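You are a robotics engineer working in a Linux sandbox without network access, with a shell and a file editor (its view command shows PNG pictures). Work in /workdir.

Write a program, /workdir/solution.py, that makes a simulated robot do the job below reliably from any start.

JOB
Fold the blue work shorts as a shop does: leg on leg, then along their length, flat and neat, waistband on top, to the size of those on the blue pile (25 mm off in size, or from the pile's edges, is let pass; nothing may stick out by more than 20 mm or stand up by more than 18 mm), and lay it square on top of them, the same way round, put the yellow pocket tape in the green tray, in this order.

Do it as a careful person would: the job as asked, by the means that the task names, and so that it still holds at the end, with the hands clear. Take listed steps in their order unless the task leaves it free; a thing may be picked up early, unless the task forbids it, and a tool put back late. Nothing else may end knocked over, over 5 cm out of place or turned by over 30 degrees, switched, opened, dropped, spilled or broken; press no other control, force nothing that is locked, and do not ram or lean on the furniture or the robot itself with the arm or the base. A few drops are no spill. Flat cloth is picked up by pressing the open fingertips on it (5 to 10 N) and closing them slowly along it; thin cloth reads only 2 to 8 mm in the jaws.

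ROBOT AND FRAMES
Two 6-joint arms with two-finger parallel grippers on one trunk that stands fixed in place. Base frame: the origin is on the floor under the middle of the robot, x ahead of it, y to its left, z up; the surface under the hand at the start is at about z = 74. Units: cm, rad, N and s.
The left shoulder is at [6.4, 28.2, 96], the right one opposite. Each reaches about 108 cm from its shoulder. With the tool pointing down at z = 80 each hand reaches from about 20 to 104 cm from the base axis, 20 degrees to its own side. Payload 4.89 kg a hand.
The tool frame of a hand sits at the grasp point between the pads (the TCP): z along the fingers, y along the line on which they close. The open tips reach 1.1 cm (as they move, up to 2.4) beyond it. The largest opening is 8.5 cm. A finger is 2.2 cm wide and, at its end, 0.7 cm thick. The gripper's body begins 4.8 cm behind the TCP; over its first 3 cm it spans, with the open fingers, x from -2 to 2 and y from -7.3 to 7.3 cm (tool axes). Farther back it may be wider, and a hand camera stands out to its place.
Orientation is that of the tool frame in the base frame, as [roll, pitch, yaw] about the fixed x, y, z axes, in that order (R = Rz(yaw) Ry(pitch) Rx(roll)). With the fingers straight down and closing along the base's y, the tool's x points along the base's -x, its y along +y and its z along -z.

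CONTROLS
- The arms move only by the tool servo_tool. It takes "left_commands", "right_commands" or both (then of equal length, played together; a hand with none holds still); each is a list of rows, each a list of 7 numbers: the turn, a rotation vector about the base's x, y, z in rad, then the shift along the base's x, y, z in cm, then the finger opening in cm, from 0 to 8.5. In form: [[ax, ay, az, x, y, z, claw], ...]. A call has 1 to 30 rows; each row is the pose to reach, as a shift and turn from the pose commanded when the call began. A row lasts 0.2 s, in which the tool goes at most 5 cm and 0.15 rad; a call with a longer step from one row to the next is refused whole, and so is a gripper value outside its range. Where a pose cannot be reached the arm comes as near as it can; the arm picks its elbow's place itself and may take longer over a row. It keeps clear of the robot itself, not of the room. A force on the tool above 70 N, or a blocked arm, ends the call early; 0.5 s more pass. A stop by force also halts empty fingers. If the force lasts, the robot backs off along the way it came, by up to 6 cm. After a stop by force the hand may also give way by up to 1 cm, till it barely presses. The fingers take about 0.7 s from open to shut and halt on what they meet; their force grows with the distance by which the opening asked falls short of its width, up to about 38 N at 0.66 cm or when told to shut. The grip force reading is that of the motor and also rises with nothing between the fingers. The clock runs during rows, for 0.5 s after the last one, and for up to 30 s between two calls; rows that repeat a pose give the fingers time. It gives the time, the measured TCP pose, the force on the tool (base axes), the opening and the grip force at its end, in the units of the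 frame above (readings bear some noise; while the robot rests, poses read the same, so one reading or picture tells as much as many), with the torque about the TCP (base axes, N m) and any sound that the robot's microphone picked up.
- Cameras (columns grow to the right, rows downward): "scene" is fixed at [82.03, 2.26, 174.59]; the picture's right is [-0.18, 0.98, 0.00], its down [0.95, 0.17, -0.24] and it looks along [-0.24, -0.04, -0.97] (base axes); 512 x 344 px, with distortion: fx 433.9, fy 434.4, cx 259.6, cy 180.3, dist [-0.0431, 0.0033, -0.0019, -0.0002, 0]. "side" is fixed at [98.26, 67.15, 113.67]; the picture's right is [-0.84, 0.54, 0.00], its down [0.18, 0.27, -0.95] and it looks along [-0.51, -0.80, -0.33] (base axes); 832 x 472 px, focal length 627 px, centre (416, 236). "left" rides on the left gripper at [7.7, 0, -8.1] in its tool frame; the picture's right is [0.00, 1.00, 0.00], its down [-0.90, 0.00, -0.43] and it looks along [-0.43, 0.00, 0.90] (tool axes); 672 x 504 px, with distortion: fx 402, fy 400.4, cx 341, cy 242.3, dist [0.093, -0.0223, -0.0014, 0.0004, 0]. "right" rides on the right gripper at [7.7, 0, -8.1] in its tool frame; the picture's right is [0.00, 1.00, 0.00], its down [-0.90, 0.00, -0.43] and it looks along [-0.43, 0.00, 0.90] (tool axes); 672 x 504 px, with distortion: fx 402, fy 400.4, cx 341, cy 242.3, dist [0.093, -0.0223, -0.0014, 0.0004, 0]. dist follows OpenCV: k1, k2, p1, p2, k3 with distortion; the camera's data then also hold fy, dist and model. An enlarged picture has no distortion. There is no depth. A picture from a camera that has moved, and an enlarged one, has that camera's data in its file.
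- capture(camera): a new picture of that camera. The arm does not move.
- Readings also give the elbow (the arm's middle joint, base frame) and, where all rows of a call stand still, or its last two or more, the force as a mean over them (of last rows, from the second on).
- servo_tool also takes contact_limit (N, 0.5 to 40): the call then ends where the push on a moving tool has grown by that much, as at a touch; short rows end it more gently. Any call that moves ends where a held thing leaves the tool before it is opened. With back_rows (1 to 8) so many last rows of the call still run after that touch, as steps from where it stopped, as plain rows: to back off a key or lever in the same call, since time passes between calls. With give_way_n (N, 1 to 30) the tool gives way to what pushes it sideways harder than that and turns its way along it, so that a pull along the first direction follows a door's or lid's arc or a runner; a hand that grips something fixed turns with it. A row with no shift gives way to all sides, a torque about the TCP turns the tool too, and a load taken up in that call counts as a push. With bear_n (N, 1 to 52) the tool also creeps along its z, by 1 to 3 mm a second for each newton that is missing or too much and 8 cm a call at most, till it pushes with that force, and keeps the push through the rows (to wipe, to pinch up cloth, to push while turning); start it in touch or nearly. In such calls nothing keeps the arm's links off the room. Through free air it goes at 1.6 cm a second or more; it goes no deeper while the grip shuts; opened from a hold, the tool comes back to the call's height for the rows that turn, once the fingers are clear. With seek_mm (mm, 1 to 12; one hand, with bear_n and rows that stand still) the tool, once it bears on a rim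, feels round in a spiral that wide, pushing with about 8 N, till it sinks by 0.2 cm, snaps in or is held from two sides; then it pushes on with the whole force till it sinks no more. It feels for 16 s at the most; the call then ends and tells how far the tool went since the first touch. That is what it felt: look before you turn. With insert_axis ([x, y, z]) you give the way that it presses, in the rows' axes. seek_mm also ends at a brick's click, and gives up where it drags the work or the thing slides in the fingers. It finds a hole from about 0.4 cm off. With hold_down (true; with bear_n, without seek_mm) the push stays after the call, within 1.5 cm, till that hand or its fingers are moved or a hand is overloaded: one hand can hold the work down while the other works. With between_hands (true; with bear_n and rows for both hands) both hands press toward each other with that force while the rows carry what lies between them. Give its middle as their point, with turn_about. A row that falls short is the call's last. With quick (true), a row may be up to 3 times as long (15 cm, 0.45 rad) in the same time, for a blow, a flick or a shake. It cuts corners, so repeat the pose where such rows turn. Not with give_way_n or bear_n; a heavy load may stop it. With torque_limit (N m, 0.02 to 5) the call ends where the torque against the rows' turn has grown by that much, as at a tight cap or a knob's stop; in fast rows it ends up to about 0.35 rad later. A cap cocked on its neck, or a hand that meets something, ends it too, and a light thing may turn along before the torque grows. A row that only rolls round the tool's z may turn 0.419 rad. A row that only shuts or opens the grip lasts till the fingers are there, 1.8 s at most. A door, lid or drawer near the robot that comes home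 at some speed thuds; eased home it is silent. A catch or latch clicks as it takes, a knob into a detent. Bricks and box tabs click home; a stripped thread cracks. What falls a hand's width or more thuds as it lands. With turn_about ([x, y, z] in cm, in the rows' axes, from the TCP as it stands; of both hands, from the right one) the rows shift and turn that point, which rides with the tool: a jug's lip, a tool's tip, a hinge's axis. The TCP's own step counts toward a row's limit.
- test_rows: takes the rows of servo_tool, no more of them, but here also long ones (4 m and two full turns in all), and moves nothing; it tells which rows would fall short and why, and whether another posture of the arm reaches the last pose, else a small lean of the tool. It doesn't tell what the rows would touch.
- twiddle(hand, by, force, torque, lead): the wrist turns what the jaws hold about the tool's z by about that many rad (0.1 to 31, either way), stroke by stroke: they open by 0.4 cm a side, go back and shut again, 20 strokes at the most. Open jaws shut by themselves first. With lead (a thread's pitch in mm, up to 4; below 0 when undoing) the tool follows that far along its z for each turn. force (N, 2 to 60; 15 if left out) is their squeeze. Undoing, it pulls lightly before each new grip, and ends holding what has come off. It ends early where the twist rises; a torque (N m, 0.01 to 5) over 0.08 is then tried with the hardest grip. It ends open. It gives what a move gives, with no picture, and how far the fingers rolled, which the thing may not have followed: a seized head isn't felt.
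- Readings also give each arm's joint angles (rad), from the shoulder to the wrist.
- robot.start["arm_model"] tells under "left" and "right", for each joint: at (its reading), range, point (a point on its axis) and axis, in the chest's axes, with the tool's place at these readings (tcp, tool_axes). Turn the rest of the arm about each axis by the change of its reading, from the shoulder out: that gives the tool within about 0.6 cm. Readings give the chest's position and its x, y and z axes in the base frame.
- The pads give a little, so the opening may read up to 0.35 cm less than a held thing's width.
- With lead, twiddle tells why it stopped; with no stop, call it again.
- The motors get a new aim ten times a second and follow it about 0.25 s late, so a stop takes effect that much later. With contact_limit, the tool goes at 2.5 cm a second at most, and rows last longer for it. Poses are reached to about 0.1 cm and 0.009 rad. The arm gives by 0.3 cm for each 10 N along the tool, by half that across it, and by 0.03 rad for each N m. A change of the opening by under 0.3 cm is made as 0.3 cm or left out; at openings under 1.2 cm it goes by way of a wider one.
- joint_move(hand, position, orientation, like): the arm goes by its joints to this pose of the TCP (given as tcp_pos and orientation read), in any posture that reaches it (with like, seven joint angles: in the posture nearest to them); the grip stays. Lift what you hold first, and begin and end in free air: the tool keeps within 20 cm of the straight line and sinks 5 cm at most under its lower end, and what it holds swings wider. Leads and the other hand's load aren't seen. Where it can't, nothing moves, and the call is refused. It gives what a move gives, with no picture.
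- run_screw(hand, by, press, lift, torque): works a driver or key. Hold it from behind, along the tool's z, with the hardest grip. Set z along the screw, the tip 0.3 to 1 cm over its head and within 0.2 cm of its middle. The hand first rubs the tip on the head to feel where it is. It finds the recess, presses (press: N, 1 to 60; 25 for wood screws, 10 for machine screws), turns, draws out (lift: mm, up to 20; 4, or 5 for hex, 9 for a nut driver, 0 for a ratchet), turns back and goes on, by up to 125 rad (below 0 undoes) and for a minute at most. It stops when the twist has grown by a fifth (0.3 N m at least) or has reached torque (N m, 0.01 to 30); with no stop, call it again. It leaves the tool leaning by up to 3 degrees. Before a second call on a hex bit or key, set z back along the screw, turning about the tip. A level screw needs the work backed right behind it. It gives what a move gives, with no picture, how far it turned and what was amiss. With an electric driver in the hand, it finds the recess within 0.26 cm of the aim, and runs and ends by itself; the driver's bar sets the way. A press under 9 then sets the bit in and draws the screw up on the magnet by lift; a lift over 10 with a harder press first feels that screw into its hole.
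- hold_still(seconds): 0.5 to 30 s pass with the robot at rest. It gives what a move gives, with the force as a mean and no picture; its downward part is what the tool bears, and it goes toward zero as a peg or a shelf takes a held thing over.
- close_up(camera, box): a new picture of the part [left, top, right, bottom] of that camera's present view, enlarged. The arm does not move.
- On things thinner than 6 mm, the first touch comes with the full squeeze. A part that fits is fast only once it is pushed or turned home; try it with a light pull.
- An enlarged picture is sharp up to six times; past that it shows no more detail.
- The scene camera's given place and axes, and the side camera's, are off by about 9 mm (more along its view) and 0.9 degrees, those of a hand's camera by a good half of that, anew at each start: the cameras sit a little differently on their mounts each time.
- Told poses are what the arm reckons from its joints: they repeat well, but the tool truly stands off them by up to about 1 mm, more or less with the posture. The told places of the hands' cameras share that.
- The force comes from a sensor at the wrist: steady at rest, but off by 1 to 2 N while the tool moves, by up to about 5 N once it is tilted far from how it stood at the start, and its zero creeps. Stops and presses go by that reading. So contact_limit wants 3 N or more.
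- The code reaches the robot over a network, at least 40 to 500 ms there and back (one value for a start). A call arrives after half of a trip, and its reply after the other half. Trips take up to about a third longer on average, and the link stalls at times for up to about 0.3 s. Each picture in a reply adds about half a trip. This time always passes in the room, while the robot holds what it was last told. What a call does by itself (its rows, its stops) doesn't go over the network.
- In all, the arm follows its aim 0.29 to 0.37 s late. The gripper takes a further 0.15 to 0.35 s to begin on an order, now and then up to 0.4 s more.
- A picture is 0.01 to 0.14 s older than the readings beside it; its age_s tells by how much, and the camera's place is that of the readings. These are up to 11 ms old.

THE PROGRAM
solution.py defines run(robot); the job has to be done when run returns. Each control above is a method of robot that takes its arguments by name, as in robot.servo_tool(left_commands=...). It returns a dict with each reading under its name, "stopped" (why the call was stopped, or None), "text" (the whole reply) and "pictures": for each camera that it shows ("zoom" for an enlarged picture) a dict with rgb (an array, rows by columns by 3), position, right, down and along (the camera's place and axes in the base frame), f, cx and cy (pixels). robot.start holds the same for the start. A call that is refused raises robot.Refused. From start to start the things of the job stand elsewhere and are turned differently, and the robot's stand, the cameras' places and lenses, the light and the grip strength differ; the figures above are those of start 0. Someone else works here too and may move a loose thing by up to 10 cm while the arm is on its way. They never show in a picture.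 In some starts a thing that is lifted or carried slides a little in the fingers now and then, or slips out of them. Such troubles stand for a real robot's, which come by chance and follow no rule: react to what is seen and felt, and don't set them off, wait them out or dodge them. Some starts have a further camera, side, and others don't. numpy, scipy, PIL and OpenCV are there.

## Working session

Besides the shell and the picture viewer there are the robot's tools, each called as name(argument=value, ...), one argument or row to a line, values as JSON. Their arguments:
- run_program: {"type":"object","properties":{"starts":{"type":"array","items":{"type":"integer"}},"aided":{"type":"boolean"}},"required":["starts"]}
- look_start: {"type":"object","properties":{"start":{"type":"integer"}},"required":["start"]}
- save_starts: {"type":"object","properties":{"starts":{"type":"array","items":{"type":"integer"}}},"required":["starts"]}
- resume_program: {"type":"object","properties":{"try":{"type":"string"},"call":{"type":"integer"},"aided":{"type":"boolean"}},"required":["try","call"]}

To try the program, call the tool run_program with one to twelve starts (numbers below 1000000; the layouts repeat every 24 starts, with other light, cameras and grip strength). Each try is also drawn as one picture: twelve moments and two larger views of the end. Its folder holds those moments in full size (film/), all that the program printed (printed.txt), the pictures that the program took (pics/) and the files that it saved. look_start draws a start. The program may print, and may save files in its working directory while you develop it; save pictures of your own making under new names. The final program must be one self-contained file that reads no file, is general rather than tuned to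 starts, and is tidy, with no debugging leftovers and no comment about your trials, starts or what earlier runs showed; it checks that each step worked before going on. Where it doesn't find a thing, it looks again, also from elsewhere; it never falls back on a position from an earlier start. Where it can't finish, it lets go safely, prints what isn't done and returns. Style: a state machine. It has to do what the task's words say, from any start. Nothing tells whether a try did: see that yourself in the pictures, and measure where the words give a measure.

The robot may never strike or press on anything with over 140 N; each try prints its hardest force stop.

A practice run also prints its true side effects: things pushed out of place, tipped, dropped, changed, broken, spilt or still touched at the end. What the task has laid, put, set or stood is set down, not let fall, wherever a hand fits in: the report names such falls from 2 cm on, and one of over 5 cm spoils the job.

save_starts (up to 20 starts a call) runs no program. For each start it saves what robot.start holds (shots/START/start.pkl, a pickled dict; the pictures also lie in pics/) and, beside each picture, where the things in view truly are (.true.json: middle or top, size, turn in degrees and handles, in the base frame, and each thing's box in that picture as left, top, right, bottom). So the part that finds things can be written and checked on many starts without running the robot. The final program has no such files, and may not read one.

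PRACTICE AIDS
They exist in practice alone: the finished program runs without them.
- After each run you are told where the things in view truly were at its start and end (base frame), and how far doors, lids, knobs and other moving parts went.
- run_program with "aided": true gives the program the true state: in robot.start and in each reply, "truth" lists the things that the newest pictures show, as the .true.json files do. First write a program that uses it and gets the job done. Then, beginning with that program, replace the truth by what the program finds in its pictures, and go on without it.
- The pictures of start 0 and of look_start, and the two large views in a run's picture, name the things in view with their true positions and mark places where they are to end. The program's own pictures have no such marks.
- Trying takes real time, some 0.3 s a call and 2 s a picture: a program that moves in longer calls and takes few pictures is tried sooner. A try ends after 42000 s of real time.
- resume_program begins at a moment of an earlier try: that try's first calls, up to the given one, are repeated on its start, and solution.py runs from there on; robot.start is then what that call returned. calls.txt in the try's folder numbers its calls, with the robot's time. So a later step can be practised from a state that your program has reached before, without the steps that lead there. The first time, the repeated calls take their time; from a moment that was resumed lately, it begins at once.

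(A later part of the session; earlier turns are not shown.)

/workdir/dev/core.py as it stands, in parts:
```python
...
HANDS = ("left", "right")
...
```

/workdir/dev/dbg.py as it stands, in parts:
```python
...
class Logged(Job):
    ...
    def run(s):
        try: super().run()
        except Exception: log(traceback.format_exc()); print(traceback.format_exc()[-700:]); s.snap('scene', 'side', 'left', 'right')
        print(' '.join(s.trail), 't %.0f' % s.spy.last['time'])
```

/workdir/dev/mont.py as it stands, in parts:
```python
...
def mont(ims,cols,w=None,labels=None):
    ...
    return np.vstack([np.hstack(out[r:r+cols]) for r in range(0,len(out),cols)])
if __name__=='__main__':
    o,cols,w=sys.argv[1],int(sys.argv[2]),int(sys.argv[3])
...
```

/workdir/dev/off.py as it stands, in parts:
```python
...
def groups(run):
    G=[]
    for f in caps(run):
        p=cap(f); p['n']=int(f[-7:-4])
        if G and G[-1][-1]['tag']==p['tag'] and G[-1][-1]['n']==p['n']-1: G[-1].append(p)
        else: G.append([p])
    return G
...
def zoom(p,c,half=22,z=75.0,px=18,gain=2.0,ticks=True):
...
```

```bash
cd /workdir/runs; ls -d 011*; ls 011_start34 | head -80; grep -v "^       own" 011_start34/log.txt | cut -c1-230
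```

```text
011_start25
011_start29
011_start34
011_start36
011_start43
011_start47
calls.txt
cap002.pkl
cap003.pkl
cap005.pkl
cap006.pkl
cap008.pkl
cap009.pkl
cap011.pkl
cap012.pkl
cap014.pkl
cap022.pkl
cap023.pkl
cap029.pkl
cap037.pkl
cap038.pkl
cap046.pkl
cap047.pkl
cap054.pkl
cap055.pkl
cap056.pkl
cap061.pkl
cap063.pkl
cap066.pkl
cap069.pkl
cap072.pkl
cap075.pkl
cap077.pkl
cap081.pkl
cap082.pkl
cap083.pkl
cap100.pkl
cap101.pkl
cap102.pkl
cap104.pkl
cap106.pkl
cap111.pkl
cap115.pkl
film
film.png
log.txt
pics
printed.txt
solution.py
== SURVEY
  #1 rows 5 wall 5 t 1.7  L [ 46.  27. 128.] F[-0.5 -0.7  0.6] o8.53 R [ 46.  -26.9 128. ] F[-0.3 -0.8 -0.4] o8.53
  #2 capture left SURVEY
  #3 capture right SURVEY
  #4 rows 3 wall 12 t 3.5  L [ 58.1  27.1 134. ] F[-0.5  1.   1.5] o8.53 R [ 58.1 -27.1 134. ] F[-0.8 -0.3 -0.4] o8.53
  #5 capture left SURVEY
  #6 capture right SURVEY
== CALIBRATE
  #7 rows 6 wall 24 t 6.5  L [ 59.5  10.2 113.7] F[ 0.2  0.5 -0.8] o8.53 R [ 63.6 -38.6 113.7] F[ 0.8 -0.9  0.4] o8.53
  #8 capture left CALIBRATE
  #9 capture right CALIBRATE
  #10 rows 8 wall 35 t 9.2  L [61.3 17.2 95.7] F[-0.7 -0.8  1.5] o8.53 R [ 62.  -45.3  95.7] F[ 0.   0.6 -0.2] o8.53
  #11 capture left CALIBRATE
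  #12 capture right CALIBRATE
mount {'left': [-0.49, 0.04, 0.3, 0.02, 0.35, -0.12], 'right': [-0.01, 0.51, 0.35, 0.17, 0.19, 0.23]} pile [ 72.2 -22.6] -6.921910090924939 tray [ 60.5 -41. ] 90.0 tape [58.5 14.7] table [ 82.8 -11.5] 0.0 [30.5 55. ]
[{'name': 'yellow pocket tape', 'centre': [58.6, 14.7, 75.4], 'size': [5.0, 4.8, 2.8], 'yaw': 87.0, 'tilt': 0, 'foot_top_z': [74.0, 76.8]}, {'name': 'green tray', 'top': [60.5, -41.0, 74.4], 'size': [13.0, 7.6], 'yaw': -90.0}, {'n
== PARK_TAPE
  #13 rows 8 wall 47 t 12.8  L [ 44.  46. 116.] F[-0.9  0.4  1.6] o8.53 R [59.2 15.3 98. ] F[-0.3 -0.3 -0.2] o8.53
  #14 capture right PARK_TAPE
  #15 rows 5 wall 53 t 14.8  R [58.8 14.7 81. ] F[-0.6  0.4 -0.1] o8.53
  #16 rows 5 wall 59 t 17.3  R [58.7 14.6 76.5] F[0.  0.6 0.6] o8.53
  #17 rows 1 wall 64 t 19.1  R [58.7 14.6 76.6] F[-0.4  0.4  0.8] o4.97
  #18 rows 12 wall 76 t 22.2  R [ 57.5 -26.5  77.9] F[-0.5  0.3 -0.6] o4.76
  #19 rows 3 wall 79 t 23.3 stopped in row 2 (right hand): the force on the tool changed by as much as was asked; the commanded pose now l R [ 57.5 -26.5  77.9] F[-0.1  0.   0.3] o4.76
  #20 rows 6 wall 84 t 25.2  R [ 57.5 -26.5  84.1] F[-0.1 -0.4  0.1] o6.19
== INSPECT
  #21 rows 7 wall 90 t 27.7  L [ 71.   16.5 122.9] F[-1.3 -0.9  1.1] o8.53 R [ 70.9 -18.3 122.9] F[-0.2 -0.4 -0.3] o8.48
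  #22 capture left INSPECT
  #23 capture right INSPECT
area 532.8125 waist None
== LIFT_HEAP
  #24 rows 8 wall 108 t 30.5  L [68.4  2.3 76.8] F[-0.5 -0.3  2.4] o4.55
  #25 rows 12 wall 294 t 36.1  L [68.5  2.3 77. ] F[-2.1 -1.6  7.2] o0.60
  #26 rows 2 wall 329 t 37.2  L [68.4  2.4 80.4] F[ 0.4 -0.4  0. ] o0.60
== TAKE_TAIL
  #27 rows 30 wall 518 t 44.1  L [ 73.  33. 101.] F[-0.7 -0.3  0.4] o0.57 R [ 44. -46. 116.] F[ 0.3  0.  -0.2] o8.48
  #28 rows 6 wall 572 t 46.3  L [ 72.9  33.  101.1] F[-0.4  0.1  0.5] o0.57 R [ 69.6  -3.3 111.8] F[ 0.3 -0.5  0. ] o8.48
  #29 capture right TAKE_TAIL
  #30 rows 7 wall 644 t 48.6  R [71.1  2.  76.7] F[-0.1  0.4  2.6] o4.52
  #31 rows 12 wall 829 t 54.4  R [71.2  2.  77.2] F[0.4 1.5 7.7] o0.75
  #32 rows 2 wall 870 t 55.5  R [70.9  1.9 80.2] F[-0.1  0.2 -0.9] o0.68
== SPREAD
  #33 rows 7 wall 950 t 57.9  L [ 80.   26.7 117.1] F[-0.2 -0.3  0.1] o0.57 R [ 80.  -10.8 117.2] F[-0.7  1.1 -2.4] o0.68
  #34 rows 17 wall 1024 t 60.4 stopped in row 5 (left hand): the force on the tool changed by as much as was asked; the commanded pose now li L [ 80.   30.  117.2] F[-0.5 -2.9  0.5] o0.60 R [ 80.  -14.  117.3] F[-0.1  3.2 -2.1] o0
  #35 rows 23 wall 1209 t 66.7  L [57.  29.3 82. ] F[-0.7 -0.3  0.6] o4.97 R [ 57.1 -13.4  82.1] F[ 0.1  0.  -0.5] o5.04
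== INSPECT
  #36 rows 6 wall 1216 t 68.7  L [ 67.   23.9 123.5] F[-1.1 -0.4  1. ] o8.53 R [ 64.1 -11.1 122.9] F[-0.7  0.7 -0.1] o8.53
  #37 capture left INSPECT
  #38 capture right INSPECT
area 1450.125 waist None
== REGRIP
  #39 rows 9 wall 1250 t 72.1  L [68.6 37.1 76.7] F[-1.1 -0.3  2.1] o4.52 R [ 58.  -14.8  76.9] F[-1.  -0.3  6. ] o4.52
  #40 rows 12 wall 1473 t 78.3  L [68.7 37.1 76.8] F[-0.6  0.7  7.4] o0.29 R [ 58.1 -14.7  77.3] F[-0.1  0.3  8.1] o0.44
  #41 rows 2 wall 1513 t 79.5  L [68.3 36.  80.3] F[-0.3 -0.3  0.6] o0.23 R [ 58.1 -13.9  80.4] F[ 0.   0.4 -0.3] o0.39
== SPREAD
  #42 rows 8 wall 1581 t 81.9  L [ 80.1  33.5 117.2] F[-0.5 -0.1  0.8] o0.23 R [ 80.  -17.4 117.1] F[-0.2  1.  -2.4] o0.39
  #43 rows 10 wall 1651 t 84.3 stopped in row 5 (left hand): the force on the tool changed by as much as was asked; the commanded pose now li L [ 80.1  37.  117.2] F[ 0.1 -2.1  0.3] o0.23 R [ 80.  -21.  117.1] F[-0.7  3.2 -1.8] o0
  #44 rows 23 wall 1853 t 90.7  L [57.  36.2 82.2] F[ 0.1 -0.1 -0.2] o5.04 R [ 57.  -20.2  82.2] F[ 0.  -0.1 -0.7] o4.99
== INSPECT
  #45 rows 6 wall 1859 t 92.7  L [ 67.   23.9 123.6] F[-1.2 -0.7 -0.2] o8.53 R [ 64.1 -11.2 122.9] F[-0.3  0.1 -0.1] o8.48
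  #46 capture left INSPECT
  #47 capture right INSPECT
area 1640.875 waist Waist(seam=(array([85.,  2.]), array([62.6,  5.9])), grips=[(array([90.1, 17.2]), array([ 0.9, -0.3])), (array([ 82.7, -15.3]), array([ 1. , -0.2]))], whole=True)
== LEG_ON_LEG
  #48 rows 10 wall 1887 t 96.1  L [64.8  5.6 76.7] F[0.4 0.1 1.9] o4.52 R [87.5  1.6 76.8] F[-0.1  0.2  0.1] o4.52
  #49 rows 12 wall 2087 t 101.5  L [65.   5.6 76.8] F[-0.4  0.7  7.1] o0.52 R [87.7  1.7 76.8] F[-2.6  1.1  7. ] o0.52
  #50 rows 3 wall 2138 t 102.8  L [64.7  5.6 80.5] F[-0.4 -0.1  0.6] o0.52 R [86.7  1.  80.3] F[-0.1  0.1 -0.9] o0.47
  #51 rows 26 wall 2296 t 108.8  L [ 37.2  12.7 116.9] F[-1.  -2.8  1.7] o0.47 R [ 36.9  -5.9 130.6] F[ 0.8 -0.3 -2.5] o0.47
  #52 rows 26 wall 2652 t 120.1  L [86.8 14.  81.6] F[-1.3 -1.7  1. ] o2.55 R [94.7 -7.1 82.2] F[-0.6  0.  -0.6] o2.60
doubled [101. -10.] -55.0 C [-0.2, 1.9, 76.2] W [-1.8, 20.2, 75.8] [1.0, 17.1, 74.9] H [-43.1, 27.9, 74.1] [-45.9, 29.1, 74.8] top 78.4 box [[-45.9, 29.6], [1.0, 17.1], [0.2, 1.1], [-45.8, 8.6]] twist {'left': -180.0, 'right': -18
== CHECK_LEGS
  #53 rows 8 wall 2662 t 122.6  L [ 69.    3.6 117.2] F[-0.2 -0.1  0.9] o8.53 R [ 75.9 -38.4 117.2] F[ 0.   0.3 -0.1] o8.53
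  #54 capture left CHECK_LEGS
  #55 capture right CHECK_LEGS
doubled [101.3 -10.6] -54.49045877773051 C [-0.9, 1.8, 76.2] W [-2.6, 20.1, 75.8] [0.2, 16.9, 74.9] H [-44.0, 27.4, 74.1] [-46.7, 28.5, 74.8] top 78.4 box [[-46.8, 29.1], [0.2, 16.9], [-0.4, 1.0], [-46.5, 8.1]] twist {'left': -180
covers 1.0 beyond 0.8992249965667725 pile [ 72.7 -22.3] -7.862043291481541
  #56 capture side CHECK_LEGS
== FOLD
  #57 rows 9 wall 2690 t 125.9  L [83.6  9.8 76.7] F[ 0.  -0.2  2.1] o6.03 R [65.4 -3.2 76.7] F[-0.7  0.1 -0.3] o6.01
  #58 rows 12 wall 2900 t 131.2  L [83.8  9.8 77. ] F[-1.8 -1.5  7.9] o0.73 R [65.6 -3.1 76.8] F[0.8 1.  7.1] o0.68
  #59 rows 2 wall 2944 t 132.4  L [83.6  9.9 80.3] F[-1.  -1.  -0.4] o0.73 R [65.4 -3.3 80.3] F[ 1.  1. -1.] o0.65
== STACK
reach 17.0 span 22.512287507153918
  #60 rows 27 wall 3131 t 138.6  L [ 63.6 -23.2 107.7] F[-0.5 -2.3  0.6] o0.68 R [ 62.4 -46.5 109.2] F[-0.1  2.5 -1. ] o0.65
hang C [0.5, 5.1, 85.8] W [-3.0, 18.4, 85.3] [-5.2, 15.0, 81.8] H [-7.4, 28.7, 90.2] [-9.8, 27.6, 87.5] top 109.2 box [[-11.2, 28.0], [-6.9, 29.7], [1.2, 4.2], [-7.7, -0.2]]
  #61 capture side STACK
  #62 rows 7 wall 3203 t 141.1  L [ 87.5 -26.4  98.5] F[-1.5 -2.1  1.5] o0.68 R [ 86.1 -49.8  99.6] F[ 0.2  1.9 -0.7] o0.65
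swing 17.0 12.0 0.3 C [20.1, 4.7, 77.6] W [15.6, 18.8, 77.4] [15.0, 14.9, 77.3] H [17.3, 28.5, 80.5] [14.1, 27.6, 77.7] top 99.6 box [[12.7, 28.1], [18.0, 29.3], [21.3, 2.6], [10.3, 4.1]]
  #63 capture side STACK
  #64 rows 18 wall 3339 t 145.6  L [ 63.5 -23.1 107.6] F[-0.4 -2.5  1.2] o0.68 R [ 62.4 -46.6 109.1] F[ 0.1  2.8 -1.2] o0.65
  #65 rows 7 wall 3421 t 148.0  L [ 87.5 -26.4  98.5] F[-0.4 -1.6  2.2] o0.68 R [ 86.2 -49.9  99.6] F[ 0.3  2.5 -1.1] o0.65
swing 17.0 12.0 3.5 C [20.4, 3.5, 77.5] W [16.0, 18.7, 77.3] [17.7, 15.2, 77.3] H [18.1, 28.2, 80.5] [14.6, 27.5, 77.7] top 99.6 box [[13.1, 28.1], [18.6, 29.1], [21.4, 1.9], [10.5, 3.9]]
  #66 capture side STACK
  #67 rows 17 wall 3571 t 152.3  L [ 63.6 -23.1 107.6] F[-0.1 -2.2  1.1] o0.68 R [ 62.4 -46.5 109.1] F[-0.1  2.  -2. ] o0.65
  #68 rows 7 wall 3655 t 154.7  L [ 87.5 -26.4  98.5] F[-0.9 -2.5  1.7] o0.68 R [ 86.1 -49.9  99.6] F[-0.2  1.7 -1. ] o0.65
swing 17.0 12.0 7.0 C [23.3, 1.9, 77.9] W [19.5, 19.6, 77.5] [21.8, 15.9, 77.7] H [18.3, 28.5, 80.7] [15.2, 27.7, 77.7] top 99.7 box [[13.4, 28.1], [18.6, 29.4], [23.8, 1.0], [16.2, -0.3]]
  #69 capture side STACK
  #70 rows 15 wall 3803 t 158.6  L [ 71.5 -24.1 107.6] F[ 0.3 -3.4  0.7] o0.68 R [ 70.2 -47.7 109.1] F[ 0.1  2.5 -1.6] o0.65
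  #71 rows 7 wall 3888 t 160.8  L [ 87.6 -26.5  98.5] F[-0.7 -2.   1.4] o0.68 R [ 86.2 -49.9  99.7] F[-0.4  2.1 -1. ] o0.65
swing 17.0 8.0 2.0 C [24.1, 2.1, 78.1] W [20.3, 19.8, 77.5] [22.5, 15.9, 77.6] H [17.7, 29.0, 80.8] [14.9, 28.0, 77.8] top 99.7 box [[13.2, 28.1], [18.0, 29.8], [24.4, 1.1], [16.3, -0.2]]
  #72 capture side STACK
  #73 rows 19 wall 4041 t 165.6  L [ 59.6 -22.5 107.6] F[-0.9 -1.8  1.4] o0.68 R [ 58.4 -46.  109. ] F[ 0.3  2.  -1.6] o0.65
  #74 rows 7 wall 4122 t 168.0  L [ 87.5 -26.4  98.5] F[-0.4 -1.7  1.5] o0.68 R [ 86.2 -49.8  99.6] F[-0.5  1.  -1.5] o0.65
swing 17.0 14.0 2.0 C [18.9, 4.2, 77.5] W [15.8, 19.1, 77.4] [13.3, 15.2, 77.3] H [15.6, 29.0, 80.7] [12.7, 27.8, 78.0] top 99.7 box [[11.3, 28.2], [17.7, 28.9], [20.3, 1.3], [10.4, 3.9]]
  #75 capture side STACK
  #76 rows 10 wall 4233 t 170.9  L [ 72.9 -25.3  80.1] F[-0.8  0.4  4.2] o0.68 R [ 69.9 -47.6  80.2] F[-0.3  0.5 -0.5] o0.65
down C [18.5, 3.8, 77.7] W [15.6, 19.1, 77.3] [13.2, 14.9, 77.3] H [15.8, 28.6, 78.1] [12.6, 27.8, 78.1] top 83.7 box [[0.5, 26.7], [15.8, 28.6], [19.3, 1.5], [1.1, 0.2]]
  #77 capture side STACK
  #78 rows 7 wall 4310 t 173.7  L [ 69.2 -24.7  83.2] F[0.  0.  2.1] o2.65 R [ 66.2 -47.2  83.2] F[-0.1 -0.2 -1.1] o2.55
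released C [18.5, 3.7, 77.7] W [15.6, 19.1, 77.3] [13.2, 14.8, 77.3] H [15.8, 28.5, 78.0] [12.6, 27.8, 78.1] top 83.7 box [[-0.2, 26.8], [15.2, 29.2], [19.0, 1.1], [1.0, 0.1]]
== CHECK_STACK
  #79 rows 6 wall 4321 t 175.6  L [ 69.2 -24.7  88. ] F[-0.1  0.8  1.7] o2.65 R [ 66.2 -47.1  88. ] F[-0.2  0.  -1.5] o2.55
  #80 rows 9 wall 4328 t 178.2  L [77.5  2.8 92.6] F[-2.2 -1.5  2.2] o8.53 R [ 80.8 -38.7 107.8] F[-0.3  0.7 -0.5] o8.53
  #81 capture right CHECK_STACK
  #82 capture left CHECK_STACK
  #83 capture side CHECK_STACK
[{'name': 'blue work shorts', 'centre': [80.6, -37.1, 79.7], 'corners': [[68.9, -48.9, 79.1], [83.8, -53.4, 80.2], [91.4, -26.0, 79.0], [73.7, -22.6, 78.6]], 'top_z': 83.7, 'own_corners': [[84.5, -52.7, 78.0], [81.4, -51.6, 78.1],
== pat
  #84 rows 5 wall 4338 t 180.5  R [ 96.  -28.3  81.7] F[-0.5 -0.1 -0.6] o0.00
  #85 rows 6 wall 4353 t 182.5  R [ 96.2 -28.4  79.6] F[0.4 0.  0.3] o0.00
  #86 rows 2 wall 4370 t 184.2  R [ 96.2 -28.4  84.6] F[-0.7  0.3 -1.4] o0.39
pat (24.0, 2.8) tip z 77.25 C [18.5, 3.7, 77.7] W [15.6, 19.1, 77.3] [13.2, 14.8, 77.3] H [15.8, 28.5, 78.0] [12.6, 27.8, 78.1] top 83.7 box [[-0.2, 26.8], [15.2, 29.2], [19.0, 1.1], [1.0, 0.1]]
  #87 rows 5 wall 4375 t 186.0  R [ 94.8 -41.6  81.6] F[-0.3  0.2 -0.2] o0.00
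  #88 rows 6 wall 4390 t 188.0  R [ 94.8 -41.5  79.6] F[-1.2  0.1  1.2] o0.00
  #89 rows 2 wall 4407 t 189.1  R [ 94.8 -41.5  84.4] F[-0.3  0.3 -0.9] o0.39
pat (24.5, 16.0) tip z 77.17 C [18.5, 3.7, 77.7] W [15.6, 19.1, 77.3] [13.2, 14.8, 77.3] H [15.8, 28.5, 78.0] [12.6, 27.8, 78.1] top 83.7 box [[-0.2, 26.8], [15.2, 29.2], [19.0, 1.1], [1.0, 0.1]]
  #90 rows 5 wall 4433 t 190.8  R [ 89.  -32.6  81.7] F[-0.1  0.2 -0.3] o0.00
  #91 rows 6 wall 4509 t 192.8  R [ 89.  -32.7  80.4] F[ 0.1 -0.5  3. ] o0.00
  #92 rows 2 wall 4561 t 194.6  R [ 88.9 -32.6  85.2] F[-0.1 -0.1 -0.8] o0.39
pat (17.5, 8.0) tip z 77.97 C [18.5, 3.6, 77.5] W [15.7, 19.1, 77.3] [13.2, 14.8, 77.3] H [15.9, 28.3, 77.9] [12.6, 27.8, 78.1] top 83.2 box [[0.9, 27.5], [15.5, 29.0], [18.8, 0.8], [1.2, 0.1]]
  #93 rows 5 wall 4577 t 196.3  R [ 74.4 -25.4  81.6] F[-0.6  0.4 -0.1] o0.00
  #94 rows 6 wall 4641 t 198.3  R [ 74.4 -25.4  80.5] F[-1.2  0.9  5.4] o0.00
  #95 rows 2 wall 4677 t 200.1  R [ 74.3 -25.4  85.2] F[-0.2 -0.1 -0.9] o0.39
pat (2.0, 2.8) tip z 78.08 C [18.5, 3.6, 77.5] W [15.7, 19.1, 77.3] [13.2, 14.8, 77.3] H [15.9, 28.3, 77.9] [12.6, 27.8, 78.1] top 83.2 box [[0.8, 27.5], [15.5, 29.0], [18.8, 0.8], [1.2, 0.1]]
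  #96 rows 6 wall 4695 t 202.0  R [ 71.4 -47.   81.6] F[-0.5  0.8  0.6] o0.00
  #97 rows 6 wall 4755 t 204.0  R [ 71.4 -46.9  80.4] F[0.8 0.5 6.1] o0.00
  #98 rows 2 wall 4787 t 205.8  R [ 71.4 -46.9  85.1] F[-0.2  0.2 -0.9] o0.39
pat (2.0, 24.5) tip z 77.97 C [18.5, 3.6, 77.5] W [15.5, 19.2, 77.3] [13.2, 14.8, 77.3] H [15.8, 28.5, 78.0] [12.6, 27.8, 78.1] top 83.2 box [[0.6, 27.5], [15.3, 29.1], [18.8, 0.8], [1.2, 0.1]]
  #99 rows 5 wall 4792 t 207.5  L [77.4  2.9 92.5] F[-2.3 -1.2  1.9] o8.53 R [ 80.9 -38.6 107.8] F[-0.4  0.1 -0.3] o8.53
  #100 capture right pat
  #101 capture left pat
  #102 capture side pat
== STOW_TAPE
  #103 rows 3 wall 4801 t 209.5  R [ 64.8 -42.   99.7] F[ 0.5  0.7 -0.4] o8.53
  #104 capture right STOW_TAPE
  #105 rows 3 wall 4809 t 212.0  R [ 61.8 -26.4  97.7] F[ 0.   0.1 -0.3] o8.53
  #106 capture right STOW_TAPE
  #107 rows 4 wall 4817 t 214.7  R [ 57.3 -26.4  81. ] F[ 0.5  0.3 -0.1] o8.53
  #108 rows 5 wall 4823 t 217.2  R [ 57.4 -26.4  76.5] F[ 0.2  0.  -0.2] o8.53
  #109 rows 1 wall 4829 t 219.0  R [ 57.4 -26.4  76.5] F[ 0.1  0.4 -0.4] o4.76
  #110 rows 8 wall 4839 t 221.3  R [ 60.8 -41.3  80.6] F[ 0.1  0.5 -1.1] o4.76
  #111 capture right STOW_TAPE
  #112 rows 8 wall 4849 t 224.0 stopped in row 8 (right hand): the force on the tool changed by as much as was asked; the commanded pose now l R [ 60.8 -41.3  76.9] F[0.  0.4 0.5] o4.76
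  #113 rows 6 wall 4854 t 226.0  R [ 60.8 -41.3  83. ] F[ 0.1  0.2 -0.4] o6.16
== CHECK_TAPE
  #114 rows 4 wall 4859 t 227.5  R [ 65.  -42.2  97.7] F[ 0.3  0.6 -0.8] o8.53
  #115 capture right CHECK_TAPE
```

View /workdir/runs/011_start34/film.png

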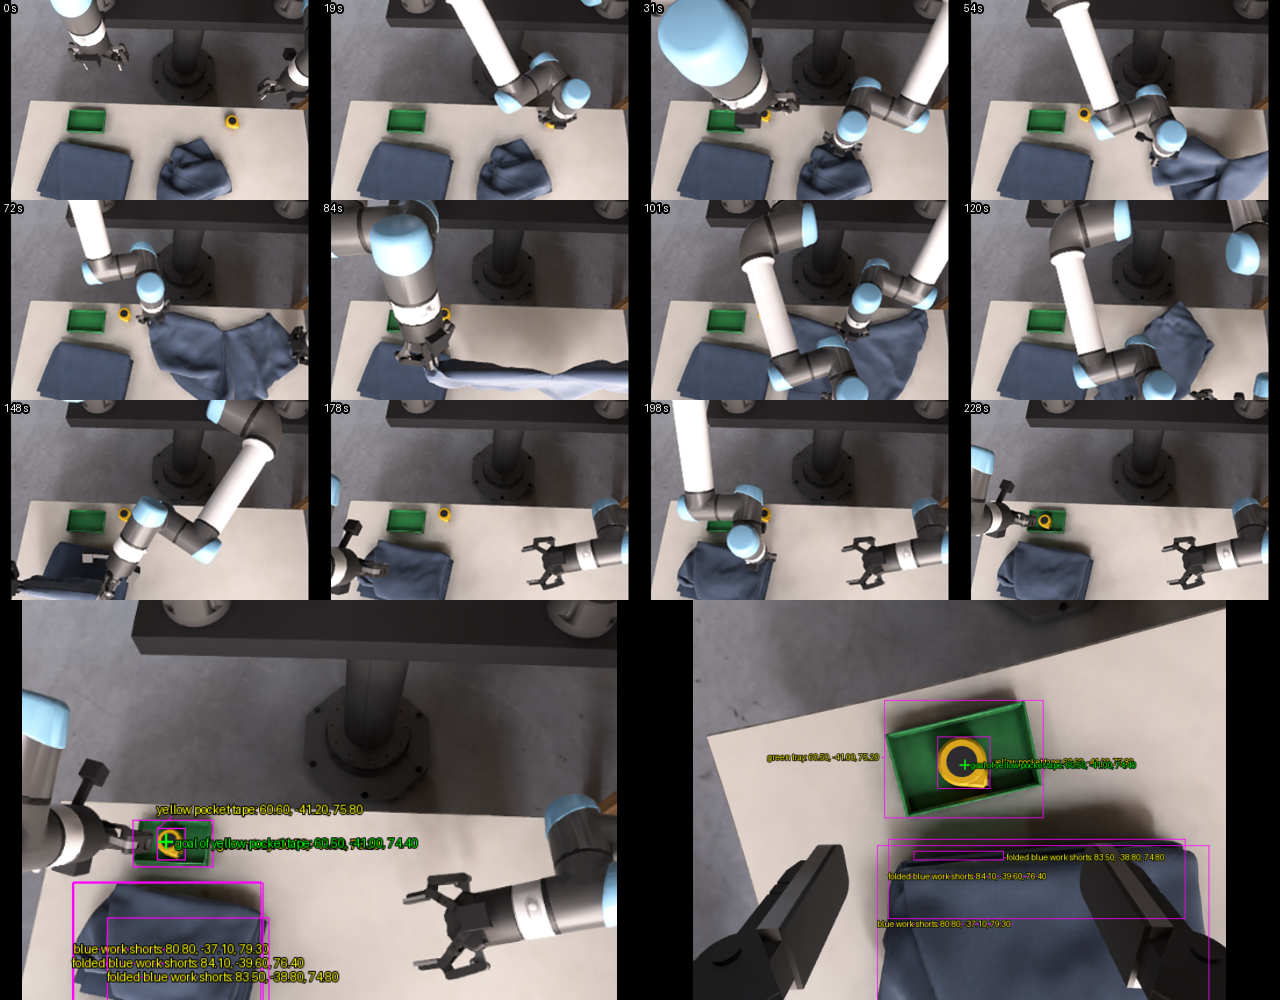

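```bash
cd /workdir/dev; cat mont.py; cat > r11.py <<'E'
from off import *
import sys
def sheet(run,tags,out,cols=4,half=(34,48),px=5,c=(80,5)):
    ims=[]
    for g in groups(run):
        if g[0]['tag'] in tags:
            ps=[p for p in g if p['camera'] in HANDS]
            if not ps: continue
            if g[0]['tag']=='CHECK_LEGS': ps=ps[:1]
            im=zoom(ps,c,half,74.7,px,2.5)
            cv2.putText(im,'%s %s #%d'%(run[4:],g[0]['tag'],g[0]['n']),(30,im.shape[0]-8),0,0.5,(0,255,255),1); ims.append(im)
    return ims
if __name__=='__main__':
    ims=[]
    for r in sys.argv[1].split(','): ims+=sheet(r,sys.argv[2].split(','),None)
    cv2.imwrite('/tmp/a.png',mont(ims,4,480))
E
python3 r11.py 011_start25,011_start34,011_start43 INSPECT,TAKE_TAIL,CHECK_LEGS
```

```text
import sys,cv2,numpy as np
def mont(ims,cols,w=None,labels=None):
    out=[]
    H=max(int(i.shape[0]*(w or i.shape[1])/i.shape[1]) for i in ims); W=w or max(i.shape[1] for i in ims)
    for k,i in enumerate(ims):
        if w: i=cv2.resize(i,(w,int(i.shape[0]*w/i.shape[1])),interpolation=cv2.INTER_AREA)
        c=np.zeros((H,W,3),np.uint8); c[:i.shape[0],:i.shape[1]]=i if i.ndim==3 else i[...,None]
        if labels: cv2.putText(c,str(labels[k]),(4,16),0,0.55,(0,0,255),2)
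        out.append(c)
    while len(out)%cols: out.append(np.zeros((H,W,3),np.uint8))
    return np.vstack([np.hstack(out[r:r+cols]) for r in range(0,len(out),cols)])
if __name__=='__main__':
    o,cols,w=sys.argv[1],int(sys.argv[2]),int(sys.argv[3])
    fs=sys.argv[4:]
    cv2.imwrite(o,mont([cv2.imread(f) for f in fs],cols,w,['/'.join(f.split('/')[-3:]).replace('pics/','').replace('.png','')[-28:] for f in fs]))
```

View /tmp/a.png

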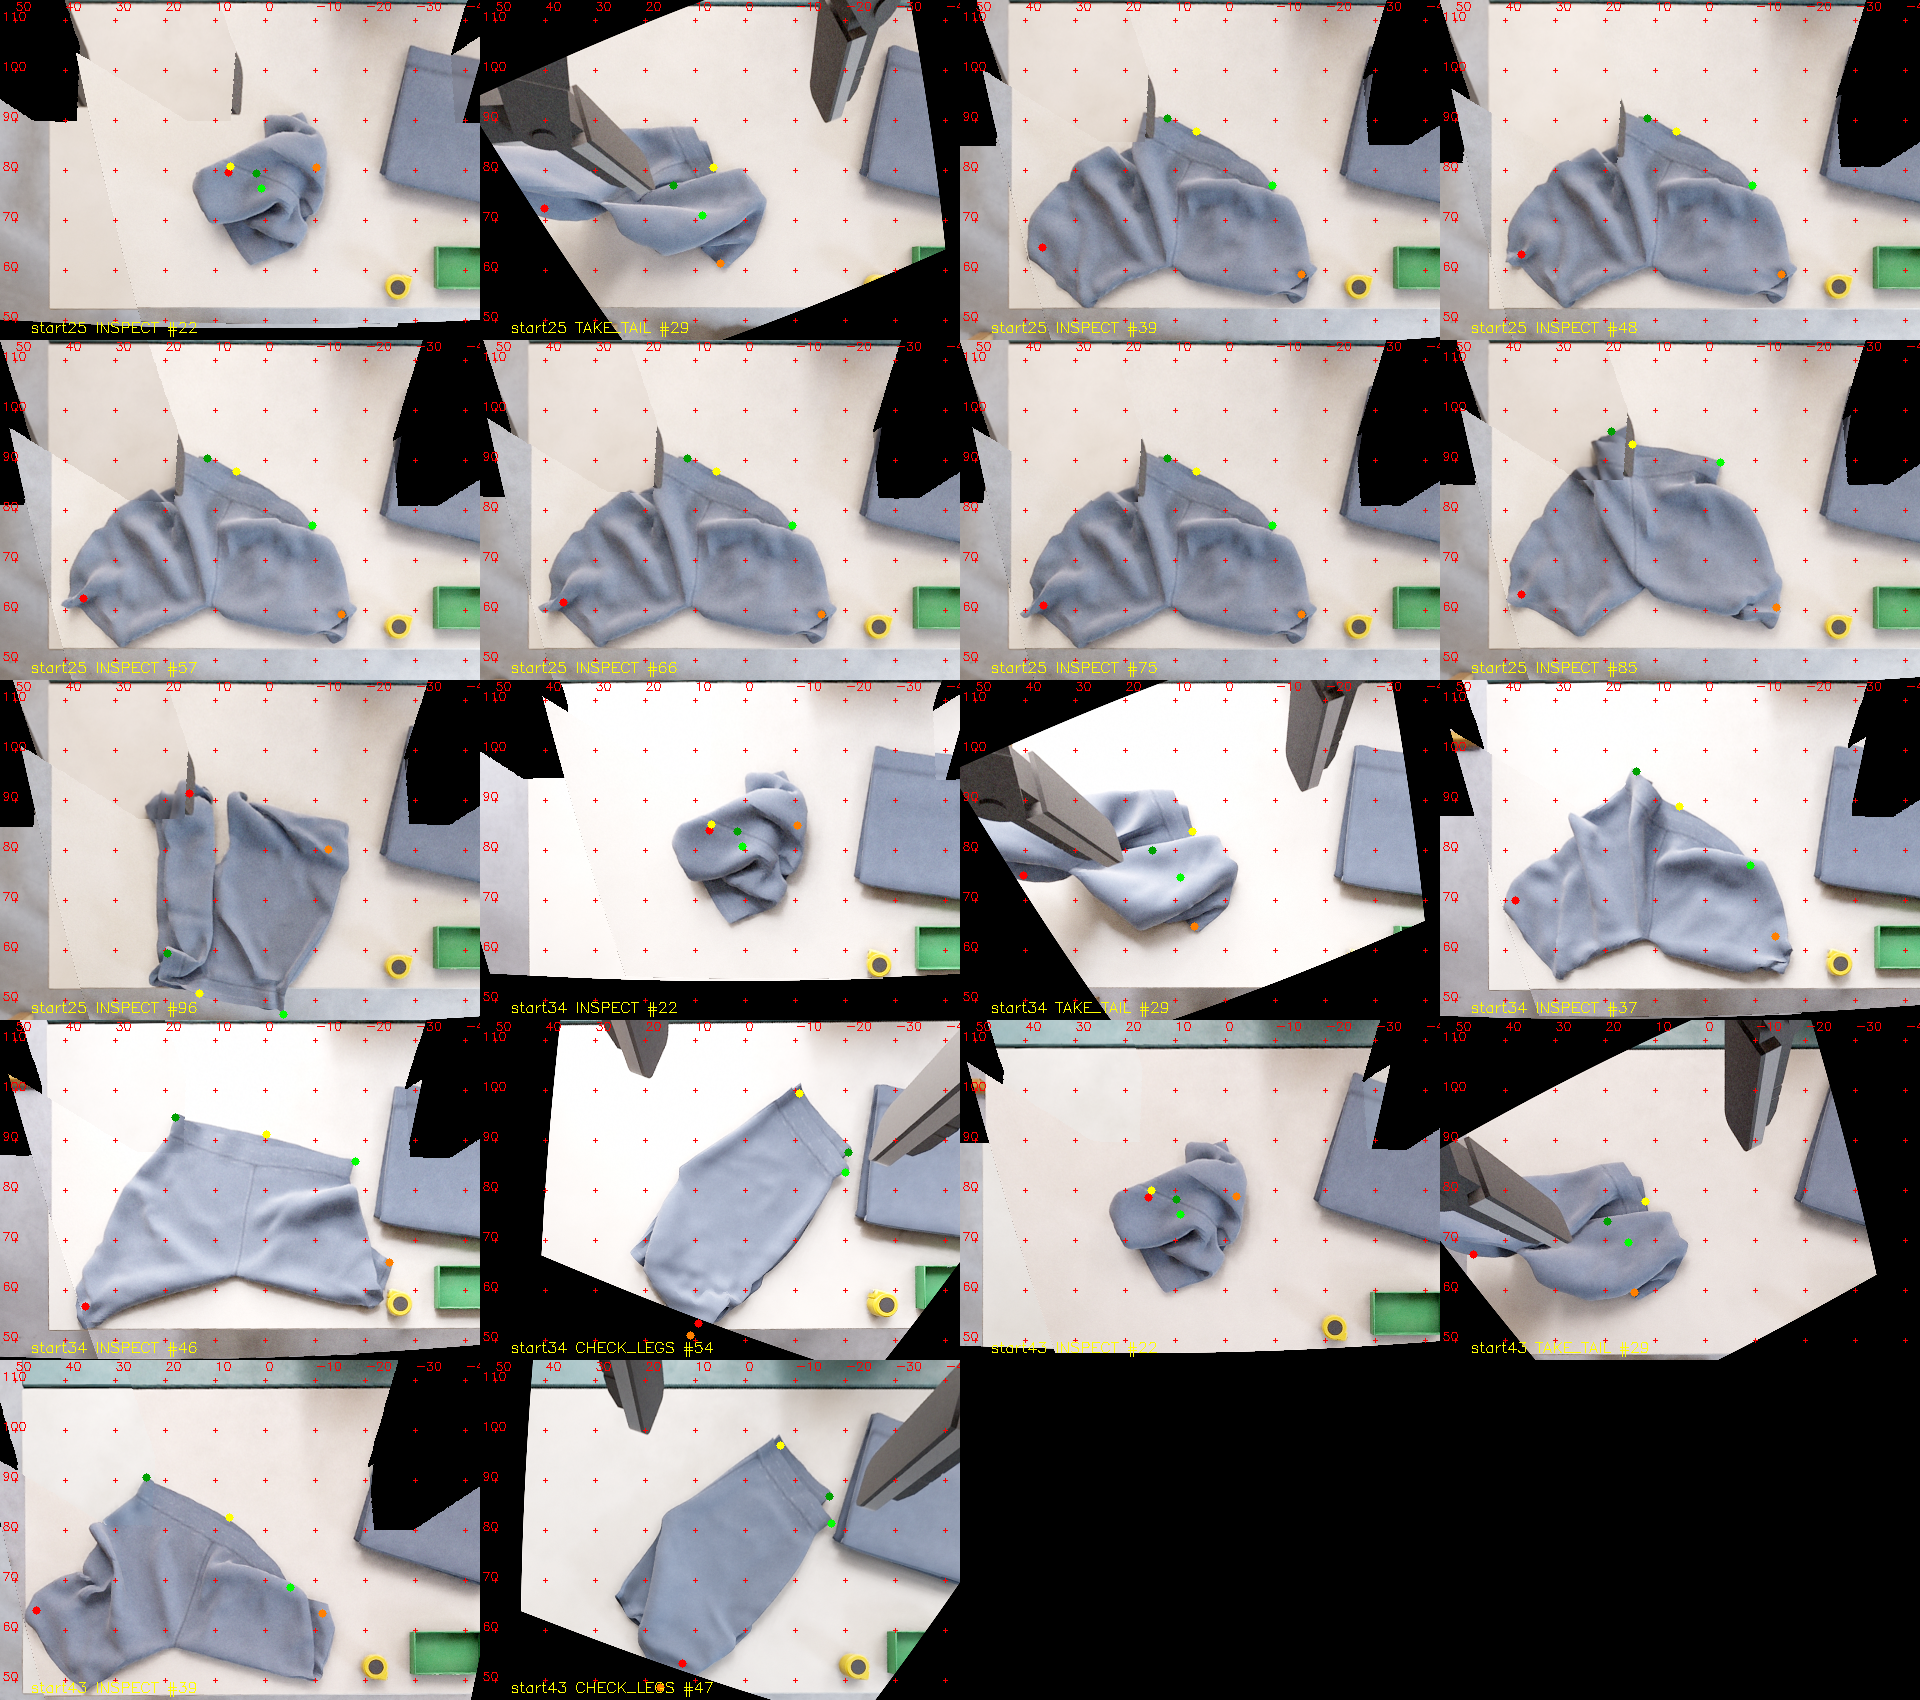

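```bash
cd /workdir/dev; python3 r11.py 011_start36,011_start47 INSPECT,TAKE_TAIL,CHECK_LEGS; cp /tmp/a.png /tmp/b.png;  python3 r11.py 011_start29 INSPECT,TAKE_TAIL,CHECK_LEGS
```

```text
(no output)
```

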